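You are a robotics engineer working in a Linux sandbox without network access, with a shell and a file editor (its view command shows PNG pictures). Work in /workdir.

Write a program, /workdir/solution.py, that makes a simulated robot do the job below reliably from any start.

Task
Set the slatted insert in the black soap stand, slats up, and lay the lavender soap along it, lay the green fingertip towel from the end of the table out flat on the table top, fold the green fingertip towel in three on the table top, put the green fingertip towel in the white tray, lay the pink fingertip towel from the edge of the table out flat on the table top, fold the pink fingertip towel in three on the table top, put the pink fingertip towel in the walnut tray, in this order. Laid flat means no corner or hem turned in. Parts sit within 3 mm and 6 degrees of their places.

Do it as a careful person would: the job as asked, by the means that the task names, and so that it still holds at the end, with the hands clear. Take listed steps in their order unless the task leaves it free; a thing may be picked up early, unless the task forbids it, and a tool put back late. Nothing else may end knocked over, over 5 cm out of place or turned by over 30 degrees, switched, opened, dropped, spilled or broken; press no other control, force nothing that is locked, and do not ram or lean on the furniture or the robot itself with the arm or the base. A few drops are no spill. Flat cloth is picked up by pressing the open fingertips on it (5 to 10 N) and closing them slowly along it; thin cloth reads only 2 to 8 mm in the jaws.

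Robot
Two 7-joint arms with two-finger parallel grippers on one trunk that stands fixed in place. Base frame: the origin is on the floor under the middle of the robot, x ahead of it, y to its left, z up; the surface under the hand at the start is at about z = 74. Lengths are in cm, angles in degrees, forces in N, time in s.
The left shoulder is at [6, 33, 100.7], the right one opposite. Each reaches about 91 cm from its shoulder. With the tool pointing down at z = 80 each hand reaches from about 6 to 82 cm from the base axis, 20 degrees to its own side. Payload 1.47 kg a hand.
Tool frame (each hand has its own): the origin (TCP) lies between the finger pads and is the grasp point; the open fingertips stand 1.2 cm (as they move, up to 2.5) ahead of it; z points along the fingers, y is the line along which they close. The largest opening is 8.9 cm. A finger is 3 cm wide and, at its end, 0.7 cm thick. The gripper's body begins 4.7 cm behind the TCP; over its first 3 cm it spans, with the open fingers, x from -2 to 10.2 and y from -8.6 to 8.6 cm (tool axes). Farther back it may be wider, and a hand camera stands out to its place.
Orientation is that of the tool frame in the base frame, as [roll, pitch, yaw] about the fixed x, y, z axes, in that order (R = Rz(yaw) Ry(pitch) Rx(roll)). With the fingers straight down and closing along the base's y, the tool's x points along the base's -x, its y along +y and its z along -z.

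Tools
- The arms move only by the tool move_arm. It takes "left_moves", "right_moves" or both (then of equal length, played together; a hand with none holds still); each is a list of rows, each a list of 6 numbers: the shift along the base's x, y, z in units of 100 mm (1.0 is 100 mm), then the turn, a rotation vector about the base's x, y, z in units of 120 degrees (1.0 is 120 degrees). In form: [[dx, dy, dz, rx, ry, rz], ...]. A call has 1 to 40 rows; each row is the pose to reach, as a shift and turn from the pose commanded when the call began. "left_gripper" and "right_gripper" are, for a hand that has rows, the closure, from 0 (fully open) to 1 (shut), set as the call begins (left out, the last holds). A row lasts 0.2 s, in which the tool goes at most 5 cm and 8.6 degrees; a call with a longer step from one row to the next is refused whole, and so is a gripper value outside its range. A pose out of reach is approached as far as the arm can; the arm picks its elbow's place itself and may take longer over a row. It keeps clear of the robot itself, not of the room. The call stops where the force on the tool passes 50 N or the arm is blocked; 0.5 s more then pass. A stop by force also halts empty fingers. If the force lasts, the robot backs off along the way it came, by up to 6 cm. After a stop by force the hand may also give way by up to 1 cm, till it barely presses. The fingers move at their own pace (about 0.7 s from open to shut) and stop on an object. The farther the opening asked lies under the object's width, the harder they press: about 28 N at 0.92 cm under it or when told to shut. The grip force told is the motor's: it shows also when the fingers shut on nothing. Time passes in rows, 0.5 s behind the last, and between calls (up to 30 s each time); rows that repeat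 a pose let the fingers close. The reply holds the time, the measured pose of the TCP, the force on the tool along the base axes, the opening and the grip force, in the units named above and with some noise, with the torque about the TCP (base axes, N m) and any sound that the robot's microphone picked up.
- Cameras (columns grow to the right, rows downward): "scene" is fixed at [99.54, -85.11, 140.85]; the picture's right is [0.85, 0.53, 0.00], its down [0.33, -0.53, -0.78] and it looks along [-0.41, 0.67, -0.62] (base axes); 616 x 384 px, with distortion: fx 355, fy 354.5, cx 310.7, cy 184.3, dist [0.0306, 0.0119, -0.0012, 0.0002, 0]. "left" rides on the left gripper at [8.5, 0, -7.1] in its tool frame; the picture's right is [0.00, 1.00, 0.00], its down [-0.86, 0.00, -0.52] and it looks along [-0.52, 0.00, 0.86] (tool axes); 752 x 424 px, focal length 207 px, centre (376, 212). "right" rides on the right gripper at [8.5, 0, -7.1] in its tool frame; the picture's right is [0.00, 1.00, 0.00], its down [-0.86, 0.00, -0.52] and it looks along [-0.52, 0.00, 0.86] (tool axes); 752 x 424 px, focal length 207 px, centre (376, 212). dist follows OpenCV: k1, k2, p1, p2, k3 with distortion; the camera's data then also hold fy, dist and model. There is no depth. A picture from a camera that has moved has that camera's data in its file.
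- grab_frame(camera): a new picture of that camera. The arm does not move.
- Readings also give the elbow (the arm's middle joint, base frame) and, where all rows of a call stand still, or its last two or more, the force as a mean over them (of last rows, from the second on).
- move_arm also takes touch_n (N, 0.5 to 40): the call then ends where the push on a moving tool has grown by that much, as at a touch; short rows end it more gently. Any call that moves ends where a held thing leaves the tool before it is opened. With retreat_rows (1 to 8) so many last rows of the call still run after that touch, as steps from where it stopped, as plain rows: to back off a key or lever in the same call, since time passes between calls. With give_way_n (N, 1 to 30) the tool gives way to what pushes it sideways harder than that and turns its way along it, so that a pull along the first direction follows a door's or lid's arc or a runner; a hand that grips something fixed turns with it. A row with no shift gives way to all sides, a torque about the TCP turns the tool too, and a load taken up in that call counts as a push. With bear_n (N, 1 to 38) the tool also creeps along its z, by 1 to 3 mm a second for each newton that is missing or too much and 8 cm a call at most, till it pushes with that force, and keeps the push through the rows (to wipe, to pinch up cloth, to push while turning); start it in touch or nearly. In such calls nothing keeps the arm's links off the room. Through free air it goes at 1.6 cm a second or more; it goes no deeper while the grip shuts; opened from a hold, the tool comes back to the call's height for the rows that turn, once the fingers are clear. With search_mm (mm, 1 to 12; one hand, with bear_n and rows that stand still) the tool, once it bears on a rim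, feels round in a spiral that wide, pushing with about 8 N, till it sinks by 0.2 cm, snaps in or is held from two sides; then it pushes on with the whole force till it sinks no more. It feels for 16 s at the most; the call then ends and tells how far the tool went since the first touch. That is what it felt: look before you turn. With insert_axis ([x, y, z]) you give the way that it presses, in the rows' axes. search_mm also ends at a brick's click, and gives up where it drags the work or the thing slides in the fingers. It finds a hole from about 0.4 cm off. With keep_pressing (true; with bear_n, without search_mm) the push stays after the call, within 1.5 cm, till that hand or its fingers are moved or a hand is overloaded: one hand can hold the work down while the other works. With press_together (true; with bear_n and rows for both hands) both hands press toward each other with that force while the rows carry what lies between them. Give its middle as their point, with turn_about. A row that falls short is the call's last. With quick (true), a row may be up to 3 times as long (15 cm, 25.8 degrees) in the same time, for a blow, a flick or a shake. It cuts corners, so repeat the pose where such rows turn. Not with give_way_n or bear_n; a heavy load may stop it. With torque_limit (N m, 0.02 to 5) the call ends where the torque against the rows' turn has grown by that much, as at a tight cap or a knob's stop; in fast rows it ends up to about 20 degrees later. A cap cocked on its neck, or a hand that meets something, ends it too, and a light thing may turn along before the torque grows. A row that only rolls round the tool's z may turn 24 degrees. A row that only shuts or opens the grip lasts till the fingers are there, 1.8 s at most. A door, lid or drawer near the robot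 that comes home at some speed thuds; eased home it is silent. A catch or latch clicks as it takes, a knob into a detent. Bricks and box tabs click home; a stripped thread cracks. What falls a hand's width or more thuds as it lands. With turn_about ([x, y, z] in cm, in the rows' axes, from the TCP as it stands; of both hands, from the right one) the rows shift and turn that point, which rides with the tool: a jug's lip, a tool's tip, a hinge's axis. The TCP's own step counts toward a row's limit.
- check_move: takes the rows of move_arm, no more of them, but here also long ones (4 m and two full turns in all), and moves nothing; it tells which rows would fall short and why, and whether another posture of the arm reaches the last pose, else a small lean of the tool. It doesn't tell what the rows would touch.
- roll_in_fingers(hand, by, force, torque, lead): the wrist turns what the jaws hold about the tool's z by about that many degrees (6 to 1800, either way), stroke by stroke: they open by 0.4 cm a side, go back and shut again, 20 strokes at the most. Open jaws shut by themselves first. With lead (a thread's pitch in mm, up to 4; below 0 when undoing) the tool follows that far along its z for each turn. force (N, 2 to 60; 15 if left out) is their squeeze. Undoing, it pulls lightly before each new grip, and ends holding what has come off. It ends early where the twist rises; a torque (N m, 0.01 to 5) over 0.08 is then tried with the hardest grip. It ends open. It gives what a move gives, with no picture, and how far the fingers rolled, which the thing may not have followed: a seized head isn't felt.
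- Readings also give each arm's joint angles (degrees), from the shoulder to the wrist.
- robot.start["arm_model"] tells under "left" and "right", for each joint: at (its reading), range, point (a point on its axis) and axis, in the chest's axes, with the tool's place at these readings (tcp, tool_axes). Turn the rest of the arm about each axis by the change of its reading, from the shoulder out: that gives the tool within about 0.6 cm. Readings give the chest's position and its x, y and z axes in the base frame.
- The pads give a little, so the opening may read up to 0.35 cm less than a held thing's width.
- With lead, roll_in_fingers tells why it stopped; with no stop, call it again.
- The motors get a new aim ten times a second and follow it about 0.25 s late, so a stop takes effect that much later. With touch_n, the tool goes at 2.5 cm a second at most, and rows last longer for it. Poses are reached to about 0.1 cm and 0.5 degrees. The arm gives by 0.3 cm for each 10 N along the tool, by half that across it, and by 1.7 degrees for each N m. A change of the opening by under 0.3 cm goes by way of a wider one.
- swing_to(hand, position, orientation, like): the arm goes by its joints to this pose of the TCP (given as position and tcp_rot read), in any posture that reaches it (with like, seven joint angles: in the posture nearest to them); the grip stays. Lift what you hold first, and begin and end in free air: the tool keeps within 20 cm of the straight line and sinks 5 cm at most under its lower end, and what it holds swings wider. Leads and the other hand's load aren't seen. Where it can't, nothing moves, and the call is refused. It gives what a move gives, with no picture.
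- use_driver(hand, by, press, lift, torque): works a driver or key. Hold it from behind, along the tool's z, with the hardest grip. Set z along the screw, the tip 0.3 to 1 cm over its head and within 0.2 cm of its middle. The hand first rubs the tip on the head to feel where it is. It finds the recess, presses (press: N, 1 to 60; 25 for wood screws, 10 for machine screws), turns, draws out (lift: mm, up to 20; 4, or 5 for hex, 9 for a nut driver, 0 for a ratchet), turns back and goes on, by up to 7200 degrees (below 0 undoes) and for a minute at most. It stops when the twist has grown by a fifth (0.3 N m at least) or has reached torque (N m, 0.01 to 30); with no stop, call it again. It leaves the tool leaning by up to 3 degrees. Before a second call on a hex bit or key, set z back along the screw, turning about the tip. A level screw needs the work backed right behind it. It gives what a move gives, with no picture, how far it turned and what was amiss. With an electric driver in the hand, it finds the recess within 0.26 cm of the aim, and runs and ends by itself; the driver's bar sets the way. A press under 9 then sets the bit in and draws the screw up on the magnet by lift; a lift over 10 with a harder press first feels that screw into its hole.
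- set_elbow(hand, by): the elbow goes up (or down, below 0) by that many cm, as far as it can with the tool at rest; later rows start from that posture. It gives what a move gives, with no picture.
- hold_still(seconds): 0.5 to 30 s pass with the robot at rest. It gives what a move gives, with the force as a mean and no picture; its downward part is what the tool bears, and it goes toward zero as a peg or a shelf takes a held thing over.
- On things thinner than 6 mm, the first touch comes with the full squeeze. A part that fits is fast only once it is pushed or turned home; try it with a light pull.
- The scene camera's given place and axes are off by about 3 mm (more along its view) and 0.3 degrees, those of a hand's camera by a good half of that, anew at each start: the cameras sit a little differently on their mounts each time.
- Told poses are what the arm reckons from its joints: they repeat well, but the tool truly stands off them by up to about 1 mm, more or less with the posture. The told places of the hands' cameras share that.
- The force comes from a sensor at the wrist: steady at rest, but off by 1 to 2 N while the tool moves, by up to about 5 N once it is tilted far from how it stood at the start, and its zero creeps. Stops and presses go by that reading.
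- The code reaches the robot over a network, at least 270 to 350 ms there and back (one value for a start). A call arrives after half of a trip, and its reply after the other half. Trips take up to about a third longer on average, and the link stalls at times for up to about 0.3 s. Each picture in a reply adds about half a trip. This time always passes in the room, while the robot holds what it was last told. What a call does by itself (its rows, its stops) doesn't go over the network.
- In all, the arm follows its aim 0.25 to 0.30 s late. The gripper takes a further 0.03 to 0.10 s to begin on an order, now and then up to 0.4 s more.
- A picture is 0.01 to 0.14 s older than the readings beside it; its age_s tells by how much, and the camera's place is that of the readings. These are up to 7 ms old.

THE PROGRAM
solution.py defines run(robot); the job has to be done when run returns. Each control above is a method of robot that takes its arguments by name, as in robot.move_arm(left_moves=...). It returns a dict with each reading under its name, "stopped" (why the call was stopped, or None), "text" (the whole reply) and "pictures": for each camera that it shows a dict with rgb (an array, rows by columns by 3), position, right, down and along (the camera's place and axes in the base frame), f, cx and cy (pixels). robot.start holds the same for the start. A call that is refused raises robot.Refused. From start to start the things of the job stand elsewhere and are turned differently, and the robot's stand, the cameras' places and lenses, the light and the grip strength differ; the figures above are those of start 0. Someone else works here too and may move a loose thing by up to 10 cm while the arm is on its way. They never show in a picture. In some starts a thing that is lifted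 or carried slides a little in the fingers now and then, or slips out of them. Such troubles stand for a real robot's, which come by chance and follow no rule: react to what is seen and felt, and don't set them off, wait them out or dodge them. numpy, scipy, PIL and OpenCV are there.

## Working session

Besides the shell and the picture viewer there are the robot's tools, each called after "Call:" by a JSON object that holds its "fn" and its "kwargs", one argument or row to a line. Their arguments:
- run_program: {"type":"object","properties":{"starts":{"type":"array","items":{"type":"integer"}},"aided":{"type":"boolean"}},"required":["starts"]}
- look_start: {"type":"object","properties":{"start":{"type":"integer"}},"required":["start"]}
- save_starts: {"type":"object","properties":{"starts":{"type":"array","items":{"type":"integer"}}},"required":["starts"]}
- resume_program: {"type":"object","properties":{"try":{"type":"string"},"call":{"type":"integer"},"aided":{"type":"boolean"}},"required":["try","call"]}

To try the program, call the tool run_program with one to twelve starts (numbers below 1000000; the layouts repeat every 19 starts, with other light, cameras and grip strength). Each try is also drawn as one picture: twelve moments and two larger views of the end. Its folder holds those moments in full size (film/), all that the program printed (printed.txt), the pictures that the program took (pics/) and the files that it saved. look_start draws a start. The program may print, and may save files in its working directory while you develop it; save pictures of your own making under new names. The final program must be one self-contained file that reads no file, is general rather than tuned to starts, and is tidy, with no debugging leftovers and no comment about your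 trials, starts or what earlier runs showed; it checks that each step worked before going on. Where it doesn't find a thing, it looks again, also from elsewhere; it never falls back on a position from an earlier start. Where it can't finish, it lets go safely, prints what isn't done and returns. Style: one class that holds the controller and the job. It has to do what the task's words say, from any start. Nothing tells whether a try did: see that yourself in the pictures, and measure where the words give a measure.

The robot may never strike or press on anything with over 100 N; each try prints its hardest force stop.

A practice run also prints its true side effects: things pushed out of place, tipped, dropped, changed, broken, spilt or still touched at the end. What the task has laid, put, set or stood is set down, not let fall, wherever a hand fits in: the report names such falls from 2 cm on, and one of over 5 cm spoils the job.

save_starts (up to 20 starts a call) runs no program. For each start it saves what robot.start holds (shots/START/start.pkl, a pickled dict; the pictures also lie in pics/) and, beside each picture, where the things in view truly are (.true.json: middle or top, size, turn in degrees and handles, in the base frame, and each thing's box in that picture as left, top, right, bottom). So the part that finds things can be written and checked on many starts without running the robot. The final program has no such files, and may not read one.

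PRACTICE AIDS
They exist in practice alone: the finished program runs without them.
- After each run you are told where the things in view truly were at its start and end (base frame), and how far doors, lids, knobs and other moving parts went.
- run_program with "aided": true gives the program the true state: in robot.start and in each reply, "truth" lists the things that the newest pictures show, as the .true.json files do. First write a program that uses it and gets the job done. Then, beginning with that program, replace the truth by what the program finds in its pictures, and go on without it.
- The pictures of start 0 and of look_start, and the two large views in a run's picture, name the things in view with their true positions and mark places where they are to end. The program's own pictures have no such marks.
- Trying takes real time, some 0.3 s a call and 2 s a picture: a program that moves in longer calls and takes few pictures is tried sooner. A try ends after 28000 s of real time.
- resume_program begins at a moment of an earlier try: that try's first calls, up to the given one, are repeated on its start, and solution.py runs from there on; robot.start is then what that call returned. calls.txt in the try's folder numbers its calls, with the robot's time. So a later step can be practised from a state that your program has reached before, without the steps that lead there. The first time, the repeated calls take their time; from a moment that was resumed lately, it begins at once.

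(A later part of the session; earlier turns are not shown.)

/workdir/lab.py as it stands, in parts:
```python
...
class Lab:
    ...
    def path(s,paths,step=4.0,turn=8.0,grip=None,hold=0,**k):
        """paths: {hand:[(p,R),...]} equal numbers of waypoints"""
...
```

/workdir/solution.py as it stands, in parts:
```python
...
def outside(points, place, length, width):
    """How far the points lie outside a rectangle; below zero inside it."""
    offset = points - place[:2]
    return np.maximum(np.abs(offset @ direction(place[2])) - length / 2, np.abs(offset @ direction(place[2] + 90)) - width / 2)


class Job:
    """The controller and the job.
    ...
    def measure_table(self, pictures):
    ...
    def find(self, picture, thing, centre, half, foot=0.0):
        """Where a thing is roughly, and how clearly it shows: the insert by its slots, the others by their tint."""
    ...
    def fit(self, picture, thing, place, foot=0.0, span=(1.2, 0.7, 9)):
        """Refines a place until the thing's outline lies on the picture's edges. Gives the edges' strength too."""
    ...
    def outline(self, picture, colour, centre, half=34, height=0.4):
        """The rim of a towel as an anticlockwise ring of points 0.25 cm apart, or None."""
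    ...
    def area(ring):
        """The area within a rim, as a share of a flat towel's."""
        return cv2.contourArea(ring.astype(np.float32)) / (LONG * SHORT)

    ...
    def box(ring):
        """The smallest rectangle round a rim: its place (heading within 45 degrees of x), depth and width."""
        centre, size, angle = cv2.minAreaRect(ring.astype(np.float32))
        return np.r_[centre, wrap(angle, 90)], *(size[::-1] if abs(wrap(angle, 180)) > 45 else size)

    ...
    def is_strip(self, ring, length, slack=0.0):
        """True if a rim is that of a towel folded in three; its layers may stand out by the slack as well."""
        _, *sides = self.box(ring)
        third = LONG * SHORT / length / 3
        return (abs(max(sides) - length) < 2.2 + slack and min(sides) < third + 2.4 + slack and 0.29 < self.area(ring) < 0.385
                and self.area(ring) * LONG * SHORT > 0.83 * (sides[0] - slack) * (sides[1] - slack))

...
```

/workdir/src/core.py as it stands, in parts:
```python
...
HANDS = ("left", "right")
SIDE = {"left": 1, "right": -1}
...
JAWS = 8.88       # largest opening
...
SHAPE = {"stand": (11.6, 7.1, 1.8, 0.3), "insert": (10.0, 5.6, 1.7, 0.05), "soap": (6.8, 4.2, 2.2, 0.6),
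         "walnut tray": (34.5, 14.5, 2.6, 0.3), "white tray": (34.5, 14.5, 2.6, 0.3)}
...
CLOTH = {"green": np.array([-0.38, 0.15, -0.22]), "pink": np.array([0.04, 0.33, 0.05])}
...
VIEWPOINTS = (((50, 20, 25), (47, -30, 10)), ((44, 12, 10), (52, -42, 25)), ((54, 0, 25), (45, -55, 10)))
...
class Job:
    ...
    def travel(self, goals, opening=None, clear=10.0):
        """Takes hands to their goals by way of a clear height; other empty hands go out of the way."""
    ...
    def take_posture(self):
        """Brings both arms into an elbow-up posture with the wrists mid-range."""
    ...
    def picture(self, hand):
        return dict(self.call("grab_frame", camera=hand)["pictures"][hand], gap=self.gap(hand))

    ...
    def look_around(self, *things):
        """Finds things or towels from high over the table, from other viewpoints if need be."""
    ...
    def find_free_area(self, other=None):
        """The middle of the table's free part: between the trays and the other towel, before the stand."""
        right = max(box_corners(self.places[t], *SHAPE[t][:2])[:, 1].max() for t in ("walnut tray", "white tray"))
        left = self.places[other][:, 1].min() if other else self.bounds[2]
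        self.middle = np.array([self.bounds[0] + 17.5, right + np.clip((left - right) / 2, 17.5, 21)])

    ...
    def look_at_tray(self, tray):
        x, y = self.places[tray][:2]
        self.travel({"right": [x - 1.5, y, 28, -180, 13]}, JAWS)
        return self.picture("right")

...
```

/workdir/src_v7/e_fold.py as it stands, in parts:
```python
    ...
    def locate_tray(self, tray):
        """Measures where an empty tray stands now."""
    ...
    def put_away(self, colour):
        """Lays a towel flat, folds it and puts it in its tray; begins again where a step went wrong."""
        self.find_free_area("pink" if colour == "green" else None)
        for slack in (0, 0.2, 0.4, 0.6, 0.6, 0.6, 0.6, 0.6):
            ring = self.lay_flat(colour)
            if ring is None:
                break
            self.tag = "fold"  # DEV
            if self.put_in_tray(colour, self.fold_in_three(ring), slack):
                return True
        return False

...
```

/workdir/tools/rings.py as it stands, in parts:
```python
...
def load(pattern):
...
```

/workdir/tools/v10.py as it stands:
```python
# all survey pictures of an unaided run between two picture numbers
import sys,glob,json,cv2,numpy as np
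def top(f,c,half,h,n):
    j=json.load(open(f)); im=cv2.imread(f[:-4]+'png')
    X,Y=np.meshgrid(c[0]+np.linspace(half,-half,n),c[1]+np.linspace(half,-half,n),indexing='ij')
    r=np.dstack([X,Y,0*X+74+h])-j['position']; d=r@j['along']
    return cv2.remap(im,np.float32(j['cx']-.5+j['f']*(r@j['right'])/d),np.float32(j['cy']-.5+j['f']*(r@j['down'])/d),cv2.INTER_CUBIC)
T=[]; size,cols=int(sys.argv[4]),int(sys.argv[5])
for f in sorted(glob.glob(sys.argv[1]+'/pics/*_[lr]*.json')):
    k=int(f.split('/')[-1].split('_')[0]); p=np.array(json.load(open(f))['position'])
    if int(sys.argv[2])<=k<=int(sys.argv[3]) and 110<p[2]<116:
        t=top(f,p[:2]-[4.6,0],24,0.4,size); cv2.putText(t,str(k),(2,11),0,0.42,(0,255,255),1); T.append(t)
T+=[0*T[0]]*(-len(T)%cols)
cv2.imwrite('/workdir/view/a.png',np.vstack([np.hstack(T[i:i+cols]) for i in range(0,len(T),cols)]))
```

View /workdir/view/b.png

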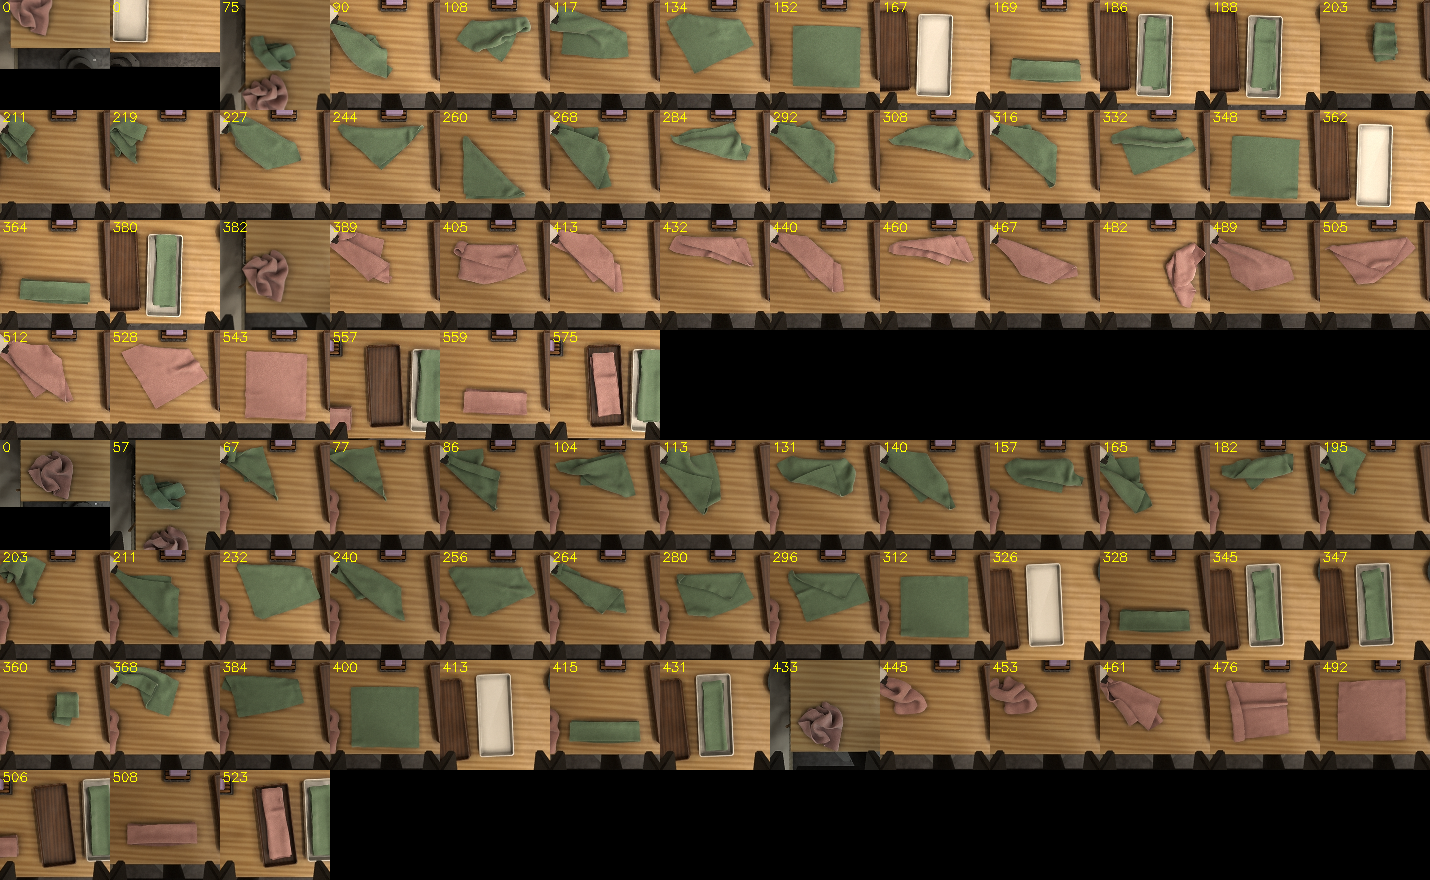

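```bash
cd /workdir && cat > tools/t_why.py <<'EOF'
import sys,json,cv2,numpy as np
sys.path.insert(0,'/workdir')
import solution as S
class R: 
    start={}
def pic(f):
    j=json.load(open(f)); p={k:(np.array(v,float) if isinstance(v,list) else v) for k,v in j.items()}
    p['rgb']=cv2.imread(f[:-4]+'png')[...,::-1].copy(); p['gap']=8.88; return p
for run,k,place,near,left in (('058_start340',186,(48.8,-41.3,-2),35,44),('058_start340',380,(48.8,-41.3,-2),35,44),('058_start347',345,(52.7,-42.6,3),35,44),('058_start347',431,(52.7,-42.6,3),35,44)):
    J=S.Job(R()); J.bounds=(near-3,-90,left); J.places['white tray']=np.array(place,float)
    p=pic(f'runs/{run}/pics/{k:03d}_right.json')
    pl=J.fit(p,'white tray',J.places['white tray'])[1]
    ring=J.outline(p,'green',pl,height=2.0)
    _,*sides=J.box(ring)
    print(run,k,'tray',pl.round(1),'sides',np.round(sides,2),'area',round(J.area(ring),3),'fill',round(J.area(ring)*810/sides[0]/sides[1],3),'beyond',S.outside(ring,pl,34.5,14.5).max().round(2),J.is_strip(ring,30))
EOF
python3 tools/t_why.py
```

```text
058_start340 186 tray [ 48.6 -41.7  -1.5] sides [31.01 11.17] area 0.352 fill 0.823 beyond -0.91 False
058_start340 380 tray [ 48.6 -41.7  -1.5] sides [30.81  9.8 ] area 0.338 fill 0.907 beyond 0.1 True
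058_start347 345 tray [ 52.3 -42.6   2.7] sides [30.35 11.04] area 0.337 fill 0.814 beyond -0.75 False
058_start347 431 tray [ 52.4 -42.6   2.5] sides [29.81  9.76] area 0.328 fill 0.912 beyond -2.07 True
```

View /workdir/runs/058_start349/film.png

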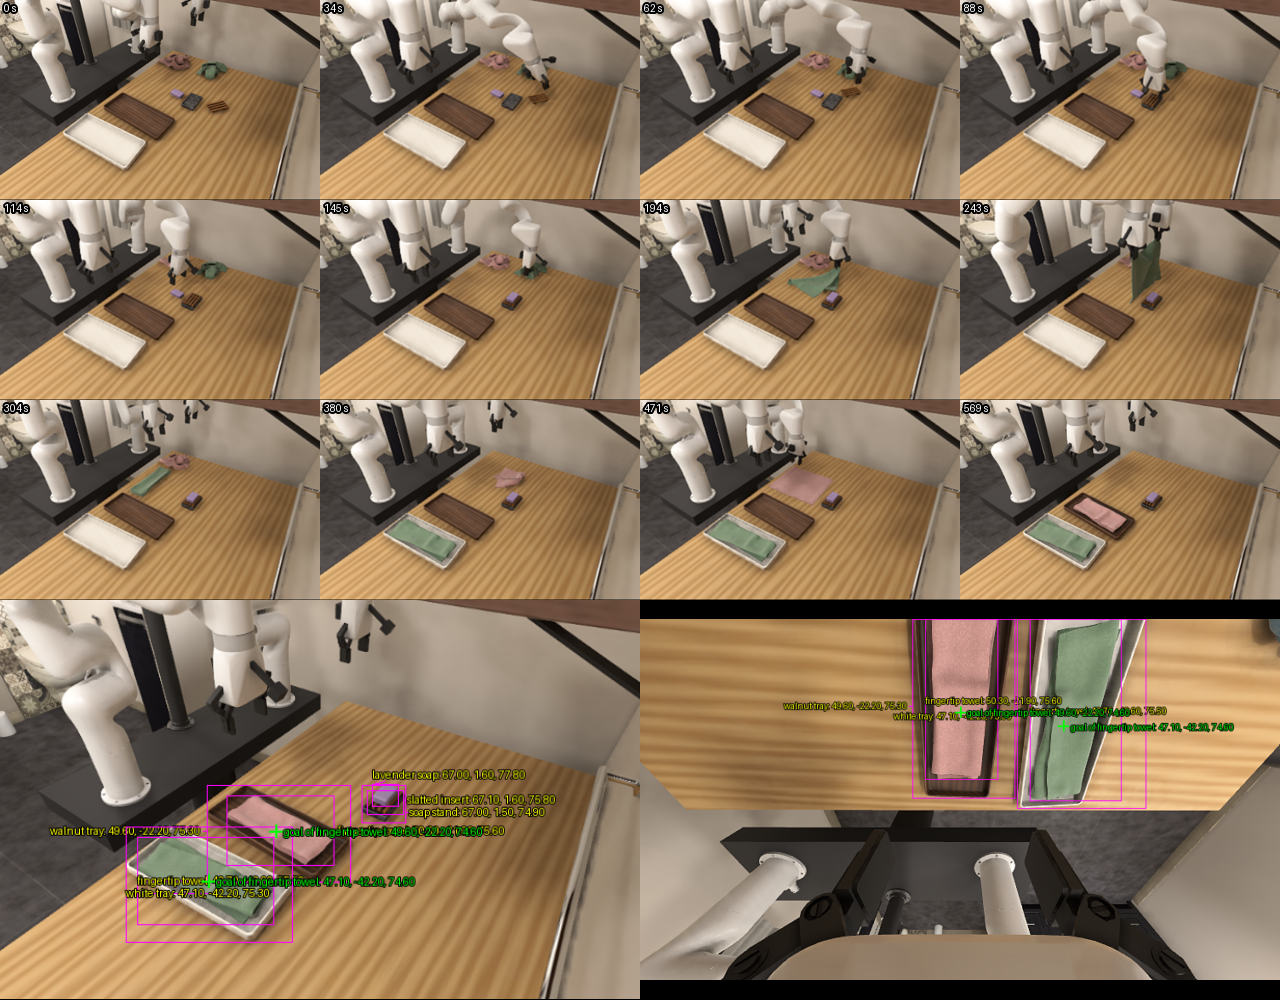

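```bash
cd /workdir && cmp solution.py final_v7.py && cmp solution.py runs/058_start349/solution.py && echo same
```

```text
same
```

Call:
{"fn": "run_program", "kwargs": {
  "starts": [350,351,352,353,354,355,356,357,358,359,360,361]
}}

```text
start 350: the program ran to its end; ended at 722 s after 296 calls; force stops 0; side effects: none; picture: runs/059_start350/film.png
truly, at the start (base frame, cm): slatted insert middle [81.8, 9.1, 74.8], turned -71.0 degrees; lavender soap middle [60.2, 12.8, 75.1], turned 88.0 degrees; fingertip towel middle [63.7, 35.3, 76.5], its own corners [[68.6, 34.5, 74.3], [63.5, 26.4, 74.3], [56.8, 27.4, 74.3], [71.7, 39.6, 74.3]], 23% lying open; table top top [70.0, -20.5, 74.0], turned -90.0 degrees; tray white top [53.1, -43.8, 74.6], turned 0.0 degrees; fingertip towel middle [44.6, 33.1, 75.9], its own corners [[48.2, 40.7, 74.3], [54.2, 32.7, 74.3], [32.6, 30.2, 74.3], [41.7, 46.8, 74.3]], 40% lying open; tray walnut top [51.0, -23.2, 74.6], turned -6.0 degrees; walnut tray middle [51.0, -23.2, 75.3], turned -6.0 degrees; soap stand middle [67.0, 1.5, 74.9], turned -90.0 degrees
truly, at the end (base frame, cm): slatted insert middle [67.0, 1.5, 75.8], turned -90.0 degrees; lavender soap middle [66.9, 1.5, 77.8], turned 90.0 degrees; fingertip towel middle [54.3, -44.2, 75.6], its own corners [[38.7, -46.9, 74.9], [68.0, -48.8, 74.9], [67.1, -38.6, 76.4], [40.1, -41.7, 77.3]], 36% lying open; table top top [70.0, -20.5, 74.0], turned -90.0 degrees; tray white top [53.1, -43.8, 74.6], turned 0.0 degrees; fingertip towel middle [51.3, -23.1, 75.5], its own corners [[36.5, -18.7, 74.9], [65.8, -19.6, 74.9], [65.1, -28.4, 76.6], [36.7, -23.9, 76.6]], 36% lying open; tray walnut top [51.0, -23.2, 74.6], turned -6.0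 degrees; walnut tray middle [51.0, -23.2, 75.3], turned -6.0 degrees; white tray middle [53.1, -43.8, 75.3], turned 0.0 degrees; soap stand middle [67.1, 1.5, 74.9], turned -90.0 degrees

start 351: the program ran to its end; ended at 620 s after 240 calls; force stops 0; side effects: none; picture: runs/059_start351/film.png
truly, at the start (base frame, cm): slatted insert middle [63.8, 15.3, 74.8], turned -13.0 degrees; lavender soap middle [71.7, -13.3, 75.1], turned 40.0 degrees; fingertip towel middle [63.7, 35.4, 76.5], its own corners [[68.5, 34.6, 74.3], [63.5, 26.5, 74.3], [56.8, 27.4, 74.3], [71.7, 39.7, 74.3]], 23% lying open; table top top [70.0, -20.5, 74.0], turned -90.0 degrees; tray white top [51.9, -43.9, 74.6], turned 1.0 degrees; fingertip towel middle [40.0, 33.2, 76.0], its own corners [[43.3, 40.8, 74.3], [49.0, 32.9, 74.3], [28.0, 28.2, 74.3], [41.1, 38.5, 76.7]], 34% lying open; tray walnut top [48.5, -24.9, 74.6], turned 0.0 degrees; white tray middle [51.9, -43.9, 75.3], turned 1.0 degrees; blue pyjama top middle [67.4, -74.9, 76.9], its own corners (two of the hem, then the upper outer ends) [[72.2, -76.9, 74.2], [65.7, -76.4, 74.1], [58.9, -77.0, 74.1], [73.9, -71.2, 74.1]], the middle of its top edge [61.9, -73.5, 76.2], 20% lying open
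truly, at the end (base frame, cm): slatted insert middle [67.0, 1.6, 75.8], turned -90.0 degrees; lavender soap middle [67.0, 1.6, 77.8], turned 90.0 degrees; fingertip towel middle [51.8, -44.6, 75.5], its own corners [[38.6, -50.7, 77.6], [66.9, -46.4, 76.4], [65.4, -38.7, 74.9], [36.5, -40.9, 74.9]], 37% lying open; table top top [70.0, -20.5, 74.0], turned -90.0 degrees; tray white top [51.9, -43.9, 74.6], turned 1.0 degrees; fingertip towel middle [49.6, -24.4, 75.6], its own corners [[35.9, -19.6, 75.1], [37.3, -29.2, 77.1], [62.3, -29.4, 76.2], [62.2, -19.5, 74.9]], 34% lying open; tray walnut top [48.5, -24.9, 74.6], turned 0.0 degrees; walnut tray middle [48.5, -24.9, 75.3], turned 0.0 degrees; white tray middle [51.9, -43.9, 75.3], turned 1.0 degrees; soap stand middle [67.0, 1.5, 74.9], turned -90.0 degrees

start 352: the program ran to its end; ended at 497 s after 207 calls; force stops 0; side effects: none; picture: runs/059_start352/film.png
truly, at the start (base frame, cm): slatted insert middle [79.4, 6.1, 74.8], turned -123.0 degrees; lavender soap middle [63.7, -19.5, 75.1], turned 12.0 degrees; fingertip towel middle [63.7, 25.4, 76.5], its own corners [[68.5, 24.6, 74.3], [63.5, 16.5, 74.3], [56.8, 17.4, 74.3], [71.7, 29.7, 74.3]], 23% lying open; table top top [70.0, -30.5, 74.0], turned -90.0 degrees; tray white top [53.6, -52.1, 74.6], turned 0.0 degrees; fingertip towel middle [40.0, 23.2, 76.0], its own corners [[43.3, 30.8, 74.3], [49.0, 22.9, 74.3], [28.0, 18.2, 74.3], [41.1, 28.5, 76.7]], 34% lying open; tray walnut top [46.4, -34.8, 74.6], turned -1.0 degrees; walnut tray middle [46.4, -34.8, 75.3], turned -1.0 degrees; soap stand middle [67.0, -8.5, 74.9], turned -90.0 degrees
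truly, at the end (base frame, cm): slatted insert middle [67.0, -8.4, 75.8], turned -89.0 degrees; lavender soap middle [66.9, -8.6, 77.8], turned 91.0 degrees; fingertip towel middle [52.0, -52.7, 75.5], its own corners [[38.6, -56.9, 74.9], [38.8, -49.3, 76.5], [64.3, -48.2, 76.7], [64.9, -57.7, 75.1]], 36% lying open; table top top [70.0, -30.5, 74.0], turned -90.0 degrees; tray white top [53.6, -52.1, 74.6], turned 0.0 degrees; fingertip towel middle [47.3, -35.1, 75.6], its own corners [[61.4, -40.3, 76.3], [33.3, -37.8, 77.3], [32.1, -31.4, 74.9], [61.6, -30.9, 74.9]], 35% lying open; tray walnut top [46.4, -34.8, 74.6], turned -1.0 degrees; walnut tray middle [46.4, -34.8, 75.3], turned -1.0 degrees; soap stand middle [67.0, -8.5, 74.9], turned -90.0 degrees; white tray middle [53.6, -52.1, 75.3], turned 0.0 degrees

start 353: the program ran to its end; ended at 827 s after 320 calls; force stops 0; side effects: none; picture: runs/059_start353/film.png
truly, at the start (base frame, cm): slatted insert middle [52.8, 18.8, 74.8], turned 79.0 degrees; lavender soap middle [52.6, -2.9, 75.1], turned -159.0 degrees; fingertip towel middle [58.7, 40.3, 76.5], its own corners [[63.6, 39.5, 74.3], [58.5, 31.4, 74.3], [51.8, 32.4, 74.3], [66.7, 44.6, 74.3]], 23% lying open; table top top [65.0, -15.5, 74.0], turned -90.0 degrees; tray white top [48.6, -38.6, 74.6], turned -2.0 degrees; fingertip towel middle [35.0, 38.2, 76.0], its own corners [[38.3, 45.8, 74.3], [44.0, 37.9, 74.3], [23.0, 33.2, 74.3], [36.1, 43.4, 76.7]], 34% lying open; tray walnut top [45.7, -18.3, 74.6], turned 2.0 degrees; walnut tray middle [45.7, -18.3, 75.3], turned 2.0 degrees; soap stand middle [62.0, 6.5, 74.9], turned -90.0 degrees; white tray middle [48.6, -38.6, 75.3], turned -2.0 degrees
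truly, at the end (base frame, cm): slatted insert middle [62.0, 6.6, 75.8], turned 90.0 degrees; lavender soap middle [62.1, 6.5, 77.8], turned -90.0 degrees; fingertip towel middle [49.2, -38.6, 75.6], its own corners [[35.1, -34.4, 77.4], [64.1, -34.3, 76.2], [63.0, -43.7, 74.9], [33.5, -40.7, 75.0]], 36% lying open; table top top [65.0, -15.5, 74.0], turned -90.0 degrees; tray white top [48.6, -38.6, 74.6], turned -2.0 degrees; fingertip towel middle [45.9, -18.2, 75.6], its own corners [[34.0, -23.4, 77.0], [31.8, -15.5, 74.9], [57.6, -12.3, 74.9], [57.8, -22.7, 76.6]], 34% lying open; tray walnut top [45.7, -18.3, 74.6], turned 2.0 degrees; walnut tray middle [45.7, -18.3, 75.3], turned 2.0 degrees; white tray middle [48.6, -38.6, 75.3], turned -2.0 degrees; soap stand middle [62.0, 6.5, 74.9], turned -90.0 degrees

start 354: the program ran to its end; ended at 495 s after 197 calls; force stops 0; side effects: none; picture: runs/059_start354/film.png
truly, at the start (base frame, cm): slatted insert middle [51.0, 7.0, 74.8], turned 7.0 degrees; lavender soap middle [53.0, -10.3, 75.1], turned -43.0 degrees; fingertip towel middle [58.7, 30.4, 76.5], its own corners [[63.5, 29.6, 74.3], [58.5, 21.5, 74.3], [51.8, 22.4, 74.3], [66.7, 34.7, 74.3]], 23% lying open; table top top [65.0, -25.5, 74.0], turned -90.0 degrees; tray white top [41.5, -48.8, 74.6], turned -1.0 degrees; fingertip towel middle [35.0, 28.2, 76.0], its own corners [[38.3, 35.8, 74.3], [44.0, 27.9, 74.3], [23.0, 23.2, 74.3], [36.1, 33.5, 76.7]], 34% lying open; tray walnut top [44.6, -27.6, 74.6], turned 9.0 degrees; walnut tray middle [44.6, -27.6, 75.3], turned 9.0 degrees; soap stand middle [62.0, -3.5, 74.9], turned -90.0 degrees; white tray middle [41.5, -48.8, 75.3], turned -1.0 degrees
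truly, at the end (base frame, cm): slatted insert middle [62.0, -3.4, 75.8], turned -90.0 degrees; lavender soap middle [61.9, -3.5, 77.8], turned 90.0 degrees; fingertip towel middle [41.0, -49.4, 75.6], its own corners [[54.4, -44.7, 76.6], [26.7, -47.3, 77.1], [25.7, -51.7, 74.9], [55.1, -53.7, 74.9]], 36% lying open; table top top [65.0, -25.5, 74.0], turned -90.0 degrees; tray white top [41.5, -48.8, 74.6], turned -1.0 degrees; fingertip towel middle [45.3, -27.0, 75.6], its own corners [[29.5, -25.8, 74.9], [58.9, -21.1, 74.9], [59.7, -30.2, 76.4], [31.5, -32.2, 76.8]], 36% lying open; tray walnut top [44.6, -27.6, 74.6], turned 9.0 degrees; walnut tray middle [44.6, -27.6, 75.3], turned 9.0 degrees; soap stand middle [62.0, -3.5, 74.9], turned -90.0 degrees; white tray middle [41.5, -48.8, 75.3], turned -1.0 degrees

start 355: the program ran to its end; ended at 494 s after 208 calls; force stops 0; side effects: none; picture: runs/059_start355/film.png
truly, at the start (base frame, cm): slatted insert middle [51.4, -2.8, 74.8], turned 54.0 degrees; lavender soap middle [72.5, -16.0, 75.1], turned 63.0 degrees; fingertip towel middle [58.7, 20.4, 76.5], its own corners [[63.6, 19.6, 74.3], [58.5, 11.5, 74.3], [51.8, 12.4, 74.3], [66.7, 24.7, 74.3]], 23% lying open; table top top [65.0, -35.5, 74.0], turned -90.0 degrees; tray white top [43.8, -57.6, 74.6], turned -6.0 degrees; fingertip towel middle [38.4, 18.2, 75.9], its own corners [[40.2, 25.7, 74.3], [48.4, 17.7, 74.3], [26.0, 14.1, 74.3], [39.1, 23.3, 75.8]], 36% lying open; tray walnut top [44.0, -37.6, 74.6], turned 6.0 degrees; soap stand middle [62.0, -13.5, 74.9], turned -90.0 degrees; walnut tray middle [44.0, -37.6, 75.3], turned 6.0 degrees; white tray middle [43.8, -57.6, 75.3], turned -6.0 degrees
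truly, at the end (base frame, cm): slatted insert middle [62.0, -13.5, 75.8], turned 90.0 degrees; lavender soap middle [61.9, -13.5, 77.8], turned 91.0 degrees; fingertip towel middle [43.9, -58.1, 75.5], its own corners [[28.1, -60.0, 74.9], [57.2, -63.9, 74.9], [59.4, -56.5, 75.5], [30.6, -53.4, 77.1]], 36% lying open; table top top [65.0, -35.5, 74.0], turned -90.0 degrees; tray white top [43.8, -57.6, 74.6], turned -6.0 degrees; fingertip towel middle [44.3, -36.9, 75.6], its own corners [[30.5, -33.6, 74.9], [31.6, -41.4, 76.9], [57.3, -40.5, 76.5], [56.7, -31.0, 74.9]], 35% lying open; tray walnut top [44.0, -37.6, 74.6], turned 6.0 degrees; walnut tray middle [44.0, -37.6, 75.3], turned 6.0 degrees; soap stand middle [62.0, -13.5, 74.9], turned -90.0 degrees

start 356: the program ran to its end; ended at 587 s after 230 calls; force stops 0; side effects: none; picture: runs/059_start356/film.png
truly, at the start (base frame, cm): slatted insert middle [67.2, 23.1, 74.8], turned -61.0 degrees; lavender soap middle [71.4, -10.4, 75.1], turned 173.0 degrees; fingertip towel middle [63.7, 40.4, 76.5], its own corners [[68.5, 39.6, 74.3], [63.5, 31.5, 74.3], [56.8, 32.4, 74.3], [71.7, 44.7, 74.3]], 23% lying open; table top top [70.0, -15.5, 74.0], turned -90.0 degrees; tray white top [51.9, -36.3, 74.6], turned -9.0 degrees; fingertip towel middle [40.0, 38.2, 76.0], its own corners [[43.3, 45.8, 74.3], [49.0, 37.9, 74.3], [28.0, 33.2, 74.3], [41.1, 43.5, 76.7]], 34% lying open; tray walnut top [47.8, -16.2, 74.6], turned -5.0 degrees; white tray middle [51.9, -36.3, 75.3], turned -9.0 degrees; soap stand middle [67.0, 6.5, 74.9], turned -90.0 degrees; blue pyjama top middle [67.4, -69.9, 76.9], its own corners (two of the hem, then the upper outer ends) [[72.2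, -71.9, 74.2], [65.7, -71.4, 74.1], [58.9, -72.0, 74.1], [73.9, -66.2, 74.1]], the middle of its top edge [61.9, -68.5, 76.2], 20% lying open
truly, at the end (base frame, cm): slatted insert middle [67.1, 6.5, 75.8], turned -90.0 degrees; lavender soap middle [67.1, 6.5, 77.8], turned -90.0 degrees; fingertip towel middle [52.9, -36.5, 75.5], its own corners [[38.7, -39.0, 74.9], [40.8, -29.9, 76.7], [66.3, -34.6, 76.3], [64.8, -43.6, 74.9]], 34% lying open; table top top [70.0, -15.5, 74.0], turned -90.0 degrees; tray white top [51.9, -36.3, 74.6], turned -9.0 degrees; fingertip towel middle [49.1, -16.0, 75.6], its own corners [[62.1, -11.8, 74.9], [33.2, -14.0, 75.3], [35.3, -18.7, 76.7], [63.6, -21.7, 76.5]], 36% lying open; tray walnut top [47.8, -16.2, 74.6], turned -5.0 degrees; walnut tray middle [47.8, -16.2, 75.3], turned -5.0 degrees; white tray middle [51.9, -36.3, 75.3], turned -9.0 degrees; soap stand middle [67.0, 6.5, 74.9], turned -90.0 degrees

start 357: the program ran to its end; ended at 869 s after 339 calls; force stops 0; side effects: none; picture: runs/059_start357/film.png
truly, at the start (base frame, cm): slatted insert middle [63.4, 13.5, 74.8], turned -68.0 degrees; lavender soap middle [68.7, -17.7, 75.1], turned 124.0 degrees; fingertip towel middle [58.7, 30.3, 76.5], its own corners [[63.6, 29.6, 74.3], [58.5, 21.5, 74.3], [52.2, 22.2, 74.3], [66.7, 34.7, 74.3]], 23% lying open; table top top [65.0, -25.5, 74.0], turned -90.0 degrees; tray white top [47.1, -48.4, 74.6], turned -7.0 degrees; fingertip towel middle [39.6, 26.9, 75.9], its own corners [[41.7, 34.3, 74.3], [49.5, 26.9, 74.3], [27.8, 21.8, 74.3], [39.1, 32.7, 77.1]], 39% lying open; tray walnut top [42.8, -26.1, 74.6], turned 10.0 degrees; white tray middle [47.1, -48.4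, 75.3], turned -7.0 degrees; blue pyjama top middle [62.4, -79.9, 76.9], its own corners (two of the hem, then the upper outer ends) [[67.2, -81.9, 74.2], [60.7, -81.4, 74.1], [53.9, -82.0, 74.1], [68.9, -76.2, 74.1]], the middle of its top edge [56.9, -78.5, 76.2], 20% lying open
truly, at the end (base frame, cm): slatted insert middle [62.0, -3.5, 75.8], turned -90.0 degrees; lavender soap middle [62.0, -3.4, 77.8], turned -90.0 degrees; fingertip towel middle [46.2, -48.8, 75.5], its own corners [[31.3, -49.8, 76.8], [59.8, -54.3, 76.8], [60.4, -46.0, 74.9], [31.1, -45.2, 74.9]], 37% lying open; table top top [65.0, -25.5, 74.0], turned -90.0 degrees; tray white top [47.1, -48.4, 74.6], turned -7.0 degrees; fingertip towel middle [43.4, -25.5, 75.6], its own corners [[28.9, -23.9, 74.9], [32.0, -30.6, 78.1], [56.7, -28.4, 76.1], [54.7, -18.7, 74.9]], 35% lying open; tray walnut top [42.8, -26.1, 74.6], turned 10.0 degrees; walnut tray middle [42.8, -26.1, 75.3], turned 10.0 degrees; soap stand middle [62.0, -3.5, 74.9], turned -90.0 degrees; white tray middle [47.1, -48.4, 75.3], turned -7.0 degrees

start 358: the program ran to its end; ended at 661 s after 264 calls; force stops 0; side effects: none; picture: runs/059_start358/film.png
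truly, at the start (base frame, cm): slatted insert middle [57.8, 4.4, 74.8], turned -104.0 degrees; lavender soap middle [71.4, -23.4, 75.1], turned -45.0 degrees; fingertip towel middle [63.7, 25.4, 76.5], its own corners [[68.5, 24.6, 74.3], [63.5, 16.5, 74.3], [56.8, 17.4, 74.3], [71.7, 29.7, 74.3]], 23% lying open; table top top [70.0, -30.5, 74.0], turned -90.0 degrees; tray white top [49.0, -53.4, 74.6], turned -8.0 degrees; fingertip towel middle [44.2, 26.4, 76.0], its own corners [[47.2, 34.3, 74.3], [53.9, 25.6, 74.3], [31.8, 23.1, 74.3], [45.5, 31.4, 75.5]], 35% lying open; tray walnut top [47.3, -31.2, 74.6], turned -5.0 degrees; white tray middle [49.0, -53.4, 75.3], turned -8.0 degrees; blue pyjama top middle [67.4, -84.9, 76.9], its own corners (two of the hem, then the upper outer ends) [[72.2, -86.9, 74.2], [65.7, -86.4, 74.1], [58.9, -87.0, 74.1], [73.9, -81.2, 74.1]], the middle of its top edge [61.9, -83.5, 76.2], 20% lying open
truly, at the end (base frame, cm): slatted insert middle [67.1, -8.5, 75.8], turned -90.0 degrees; lavender soap middle [67.1, -8.3, 77.8], turned 90.0 degrees; fingertip towel middle [47.6, -53.2, 75.6], its own corners [[60.3, -60.2, 74.9], [32.4, -53.3, 74.9], [34.7, -46.5, 76.7], [62.7, -51.9, 76.7]], 35% lying open; table top top [70.0, -30.5, 74.0], turned -90.0 degrees; tray white top [49.0, -53.4, 74.6], turned -8.0 degrees; fingertip towel middle [47.6, -31.6, 75.6], its own corners [[34.0, -36.7, 76.9], [62.3, -35.7, 76.2], [61.7, -27.3, 74.9], [32.7, -27.0, 74.9]], 37% lying open; tray walnut top [47.3, -31.2, 74.6], turned -5.0 degrees; walnut tray middle [47.3, -31.2, 75.3], turned -5.0 degrees; soap stand middle [67.0, -8.5, 74.9], turned -90.0 degrees; white tray middle [49.0, -53.4, 75.3], turned -8.0 degrees

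start 359: the program ran to its end; ended at 544 s after 220 calls; force stops 0; side effects: none; picture: runs/059_start359/film.png
truly, at the start (base frame, cm): slatted insert middle [65.1, -9.0, 74.8], turned -173.0 degrees; lavender soap middle [77.4, -13.0, 75.1], turned -122.0 degrees; fingertip towel middle [63.7, 35.4, 76.5], its own corners [[68.5, 34.6, 74.3], [63.5, 26.5, 74.3], [56.8, 27.4, 74.3], [71.7, 39.7, 74.3]], 23% lying open; table top top [70.0, -20.5, 74.0], turned -90.0 degrees; tray white top [48.8, -41.3, 74.6], turned -2.0 degrees; fingertip towel middle [44.9, 37.8, 75.8], its own corners [[48.0, 45.1, 74.3], [54.6, 35.6, 74.3], [32.8, 35.0, 74.3], [46.4, 42.2, 75.8]], 36% lying open; tray walnut top [50.9, -23.0, 74.6], turned 3.0 degrees; white tray middle [48.8, -41.3, 75.3], turned -2.0 degrees; blue pyjama top middle [67.4, -74.9, 76.9], its own corners (two of the hem, then the upper outer ends) [[72.2, -76.9, 74.2], [65.7, -76.4, 74.1], [58.9, -77.0, 74.1], [73.9, -71.2, 74.1]], the middle of its top edge [61.9, -73.5, 76.2], 20% lying open
truly, at the end (base frame, cm): slatted insert middle [67.0, 1.7, 75.8], turned -90.0 degrees; lavender soap middle [67.0, 1.6, 77.8], turned 90.0 degrees; fingertip towel middle [48.2, -41.4, 75.6], its own corners [[34.1, -45.4, 77.1], [62.7, -45.8, 76.8], [62.3, -36.8, 74.9], [32.8, -38.2, 74.9]], 35% lying open; table top top [70.0, -20.5, 74.0], turned -90.0 degrees; tray white top [48.8, -41.3, 74.6], turned -2.0 degrees; fingertip towel middle [51.8, -22.8, 75.5], its own corners [[36.1, -20.1, 74.9], [65.7, -17.0, 74.9], [66.7, -26.2, 76.7], [37.2, -25.8, 76.7]], 37% lying open; tray walnut top [50.8, -23.1, 74.6], turned 3.0 degrees; walnut tray middle [50.8, -23.1, 75.3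], turned 3.0 degrees; white tray middle [48.8, -41.3, 75.3], turned -2.0 degrees; soap stand middle [67.0, 1.5, 74.9], turned -90.0 degrees

start 360: the program ran to its end; ended at 2437 s after 971 calls; force stops 4, the hardest at 50 N; side effects: none; picture: runs/059_start360/film.png
truly, at the start (base frame, cm): slatted insert middle [57.6, -6.4, 74.8], turned 76.0 degrees; lavender soap middle [71.3, -34.7, 75.1], turned -65.0 degrees; fingertip towel middle [58.7, 10.4, 76.5], its own corners [[63.6, 9.6, 74.3], [58.5, 1.5, 74.3], [51.8, 2.4, 74.3], [66.7, 14.7, 74.3]], 23% lying open; table top top [65.0, -45.5, 74.0], turned -90.0 degrees; tray white top [48.5, -67.9, 74.6], turned 4.0 degrees; fingertip towel middle [35.0, 8.2, 76.0], its own corners [[38.3, 15.8, 74.3], [44.0, 7.9, 74.3], [23.0, 3.2, 74.3], [36.1, 13.5, 76.7]], 34% lying open; tray walnut top [43.1, -49.1, 74.6], turned -4.0 degrees; white tray middle [48.5, -67.9, 75.3], turned 4.0 degrees; walnut tray middle [43.1, -49.1, 75.3], turned -4.0 degrees; soap stand middle [62.0, -23.5, 74.9], turned -90.0 degrees
truly, at the end (base frame, cm): slatted insert middle [62.0, -23.5, 75.8], turned 90.0 degrees; lavender soap middle [61.9, -23.4, 77.8], turned 90.0 degrees; fingertip towel middle [47.7, -67.6, 75.6], its own corners [[62.5, -71.1, 76.6], [33.7, -70.6, 76.7], [31.8, -65.2, 75.0], [60.7, -62.6, 74.9]], 36% lying open; table top top [65.0, -45.5, 74.0], turned -90.0 degrees; tray white top [48.5, -67.9, 74.6], turned 4.0 degrees; fingertip towel middle [44.8, -47.8, 75.6], its own corners [[31.0, -43.2, 75.0], [32.1, -50.8, 77.0], [57.3, -53.4, 76.4], [57.5, -43.8, 74.9]], 35% lying open; tray walnut top [44.5, -48.0, 74.6], turned -5.0 degrees; soap stand middle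 [62.0, -23.5, 74.9], turned -90.0 degrees; walnut tray middle [44.5, -48.0, 75.3], turned -5.0 degrees

start 361: the program ran to its end; ended at 666 s after 267 calls; force stops 0; side effects: none; picture: runs/059_start361/film.png
truly, at the start (base frame, cm): slatted insert middle [81.0, 1.1, 74.8], turned 19.0 degrees; lavender soap middle [64.5, -19.9, 75.1], turned -33.0 degrees; fingertip towel middle [63.7, 25.4, 76.5], its own corners [[68.5, 24.6, 74.3], [63.5, 16.5, 74.3], [56.8, 17.4, 74.3], [71.7, 29.7, 74.3]], 23% lying open; table top top [70.0, -30.5, 74.0], turned -90.0 degrees; tray white top [54.7, -52.9, 74.6], turned -2.0 degrees; fingertip towel middle [40.0, 23.2, 76.0], its own corners [[43.3, 30.8, 74.3], [49.0, 22.9, 74.3], [28.0, 18.2, 74.3], [41.1, 28.5, 76.7]], 34% lying open; tray walnut top [48.0, -33.2, 74.6], turned 2.0 degrees; walnut tray middle [48.0, -33.2, 75.3], turned 2.0 degrees; soap stand middle [67.0, -8.5, 74.9], turned -90.0 degrees; white tray middle [54.7, -52.9, 75.3], turned -2.0 degrees
truly, at the end (base frame, cm): slatted insert middle [67.0, -8.4, 75.8], turned 91.0 degrees; lavender soap middle [67.1, -8.4, 77.8], turned 90.0 degrees; fingertip towel middle [54.2, -53.2, 75.5], its own corners [[38.8, -55.1, 75.0], [68.0, -58.8, 75.0], [68.5, -49.5, 76.4], [39.6, -50.1, 76.2]], 37% lying open; table top top [70.0, -30.5, 74.0], turned -90.0 degrees; tray white top [54.7, -52.9, 74.6], turned -2.0 degrees; fingertip towel middle [48.8, -32.9, 75.6], its own corners [[63.2, -37.3, 76.5], [34.5, -36.1, 76.8], [33.2, -30.5, 74.9], [62.7, -28.3, 74.9]], 35% lying open; tray walnut top [48.0, -33.2, 74.6], turned 2.0 degrees; walnut tray middle [48.0, -33.2, 75.3], turned 2.0 degrees; soap stand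 middle [67.1, -8.5, 74.9], turned -90.0 degrees; white tray middle [54.7, -52.9, 75.3], turned -2.0 degrees
```

```bash
cd /workdir; for d in runs/059_*; do echo "== $d: $(cat $d/printed.txt | head -8)"; done; grep -v "move_arm$\|grab_frame$\|swing_to$" runs/059_start360/calls.txt | head -30; python3 tools/v10.py runs/059_start360 0 1200 110 13; python3 -c "
from PIL import Image
print(Image.open('view/a.png').size)"
```

```text
== runs/059_start350: 
== runs/059_start351: 
== runs/059_start352: 
== runs/059_start353: 
== runs/059_start354: 
== runs/059_start355: 
== runs/059_start356: 
== runs/059_start357: 
== runs/059_start358: 
== runs/059_start359: 
== runs/059_start360: 
== runs/059_start361: 
(1430, 770)
```

View /workdir/view/a.png

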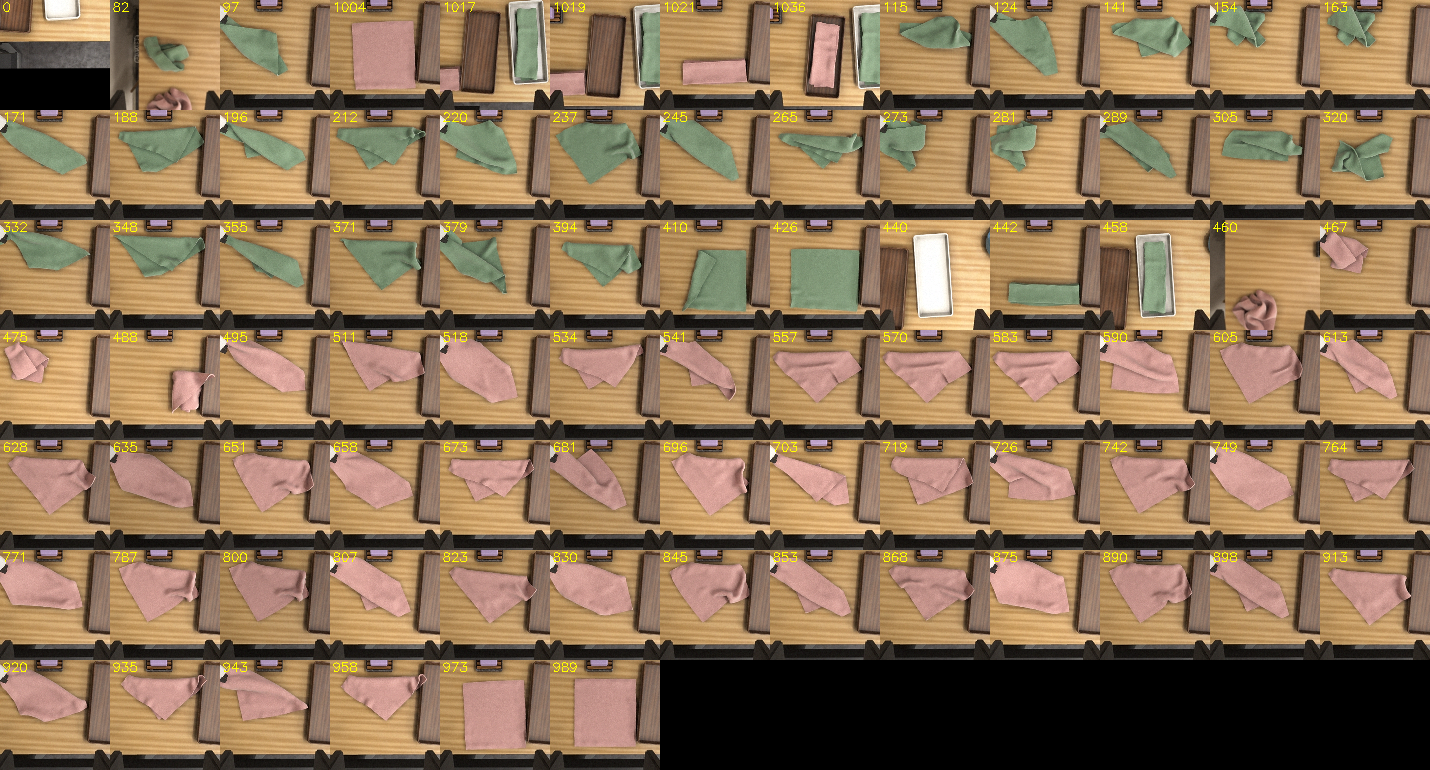

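```bash
cd /workdir && ls runs/059_start360/pics | head -12; cat > tools/t_why2.py <<'EOF'
import sys,json,glob,cv2,numpy as np
sys.path.insert(0,'/workdir')
import solution as S
class R: 
    start={}
def pic(f):
    j=json.load(open(f)); p={k:(np.array(v,float) if isinstance(v,list) else v) for k,v in j.items()}
    p['rgb']=cv2.imread(f[:-4]+'png')[...,::-1].copy(); p['gap']=8.88; return p
for d in sorted(glob.glob(sys.argv[1])):
    fs=[f for f in sorted(glob.glob(d+'/pics/*_[lr]*.json'),key=lambda f:int(f.split('/')[-1].split('_')[0])) if json.load(open(f))['position'][2]>116]
    fs=[f for f in fs if not f.split('/')[-1].startswith('000')][:2]
    J=S.Job(R()); P=[pic(f) for f in fs]; J.measure_table(P)
    out=[]
    for t in ('walnut tray','white tray'):
        seen=[J.find(p,t,(60,-20),62) for p in P]
        out.append(' | '.join(f"{s:.2f} {np.round(q,1)}" for s,q in seen))
    print(d[-3:],[f.split('/')[-1][:7] for f in fs],np.round(J.bounds,1),out,flush=True)
EOF
python3 tools/t_why2.py 'runs/059_start3[56]*'; python3 tools/t_why2.py 'runs/058_start341'
```

```text
000_left.json
000_left.png
000_right.json
000_right.png
000_scene.json
000_scene.png
005_left.json
005_left.png
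006_right.json
006_right.png
009_right.json
009_right.png
350 ['005_lef', '006_rig'] [ 26.8 -88.2  47.5] ['0.54 [ 50.5 -23.5  -5. ] | 0.86 [ 51. -23.  -5.]', '0.84 [ 52.5 -44.5   0. ] | 0.90 [ 53.2 -44.    0. ]']
351 ['005_lef', '006_rig'] [ 27.  -88.2  48. ] ['0.49 [ 48.2 -25.8   0. ] | 0.90 [ 48.8 -24.8   0. ]', '0.83 [ 51.5 -45.2   0. ] | 0.89 [ 52.  -44.2   0. ]']
352 ['005_lef', '006_rig'] [ 26.9 -99.5  37.5] ['0.46 [ 46.8 -31.8   0. ] | 0.64 [ 47.2 -35.    0. ]', '0.85 [ 53.5 -52.5   0. ] | 0.91 [ 53.2 -53.    0. ]']
353 ['005_lef', '006_rig'] [ 22.1 -82.8  52.2] ['0.50 [ 46.  -18.8   0. ] | 0.90 [ 45.5 -18.    0. ]', '0.85 [ 48.2 -39.2   0. ] | 0.92 [ 48.2 -38.5   0. ]']
354 ['005_lef', '006_rig'] [ 22.1 -93.5  42.5] ['0.47 [ 45.5 -28.2  10. ] | 0.91 [ 44.2 -27.8  10. ]', '0.85 [ 41.2 -50.    0. ] | 0.88 [ 41.2 -49.2   0. ]']
355 ['005_lef', '006_rig'] [  22.  -103.2   32.8] ['0.58 [ 44.  -38.2   5. ] | 0.84 [ 44.2 -37.2   5. ]', '0.87 [ 43.5 -58.5  -5. ] | 0.90 [ 44.  -57.8  -5. ]']
356 ['005_lef', '006_rig'] [ 27.1 -83.2  52.5] ['0.45 [ 48.2 -16.8  -5. ] | 0.92 [ 48.  -16.2  -5. ]', '0.81 [ 51.8 -37.  -10. ] | 0.90 [ 52.  -36.5 -10. ]']
357 ['005_lef', '006_rig'] [ 21.6 -94.2  42.8] ['0.45 [ 42.5 -26.2  10. ] | 0.92 [ 43.2 -26.   10. ]', '0.81 [ 46.2 -49.  -10. ] | 0.81 [ 46.8 -49.   -5. ]']
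358 ['005_lef', '006_rig'] [ 26.9 -98.2  37.2] ['0.75 [ 47.5 -32.2  -5. ] | 0.90 [ 48.  -31.2  -5. ]', '0.85 [ 48.8 -55.  -10. ] | 0.89 [ 49.  -53.8 -10. ]']
359 ['005_lef', '006_rig'] [ 27.1 -88.8  47.5] ['0.55 [ 51.  -23.8   0. ] | 0.79 [ 51. -23.   0.]', '0.78 [ 49.  -42.8   0. ] | 0.90 [ 48.8 -41.8   0. ]']
360 ['005_lef', '006_rig'] [  22.  -113.5   22.8] ['0.56 [ 43. -54.   0.] | 0.49 [ 43.5 -48.5   0. ]', '0.51 [ 48. -68.   0.] | 0.86 [ 48.5 -68.5   5. ]']
361 ['005_lef', '006_rig'] [ 26.9 -98.8  37.2] ['0.64 [ 47.8 -33.8   0. ] | 0.89 [ 47.8 -33.2   0. ]', '0.81 [ 54.2 -53.5   0. ] | 0.87 [ 54.5 -53.5   0. ]']
341 ['005_lef', '006_rig'] [  22.2 -114.    22.8] ['0.57 [ 43.8 -49.5  -5. ] | 0.46 [ 43.8 -48.5   0. ]', '0.58 [ 48.5 -67.2   0. ] | 0.85 [ 48.5 -68.8   5. ]']
```

```bash
cd /workdir && python3 - <<'EOF'
p='src/e_fold.py'
s=open(p).read()
old='''        self.find_free_area("pink" if colour == "green" else None)
'''
new='''        self.locate_tray("walnut tray")    # its rim borders the free area
        self.find_free_area("pink" if colour == "green" else None)
'''
assert s.count(old)==1
open(p,'w').write(s.replace(old,new))
EOF
cat tools/build.py; cat exp/e19.py
```

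```text
import sys,pickle,glob
sig={s:(lambda d:d['left_position']+d['right_position'])(pickle.load(open(f'/workdir/shots/{s}/start.pkl','rb'))) for s in range(19)}
core=''.join(open(f).read() for f in sorted(glob.glob('/workdir/src/[a-f]_*.py')))
open('/workdir/src/core.py','w').write(core)
if sys.argv[1]=='final':
    text=''.join(l for l in core.splitlines(True) if '# DEV' not in l)
else:
    text=core.split('\ndef run(robot)')[0]+open('/workdir/src/dev.py').read().replace('{SIGS}',repr(sig))+open(sys.argv[1]).read()
open('/workdir/solution.py','w').write(text)
compile(text,'solution.py','exec')

def run(robot):
    J = Dev(robot); J.begin(); ok = J.set_up_stand(); J.let_go()
    log = open('log.txt').read()
    print(ok, 'slides', log.count('] slide'), 'seatings', log.count('] rest'), 'plans', log.count('] plan'))
```

```bash
cd /workdir && cat > exp/e26.py <<'EOF'

def run(robot):
    J = Job(robot); J.take_posture()
    for spots in VIEWPOINTS:
        J.travel({h: [x, y, 38, SIDE[h] * 180, pitch] for h, (x, y, pitch) in zip(HANDS, spots)}, JAWS)
        P = [J.picture(h) for h in HANDS]
        if J.bounds is None:
            J.measure_table(P)
        seen = [J.find(p, "walnut tray", (60, -20), 62) for p in P]
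        print(' | '.join(f"{s:.2f} {np.round(q, 1)}" for s, q in seen))
    J.take_posture()
    J.look_around(*SHAPE, *CLOTH); J.find_free_area("pink")
    first = J.places["walnut tray"].copy()
    s, q = J.find(J.look_at_tray("walnut tray"), "walnut tray", first, 34)
    J.locate_tray("walnut tray")
    print('first', first.round(1), 'close %.2f' % s, 'final', J.places["walnut tray"].round(1))
EOF
python3 tools/build.py exp/e26.py
```

```text
(no output)
```

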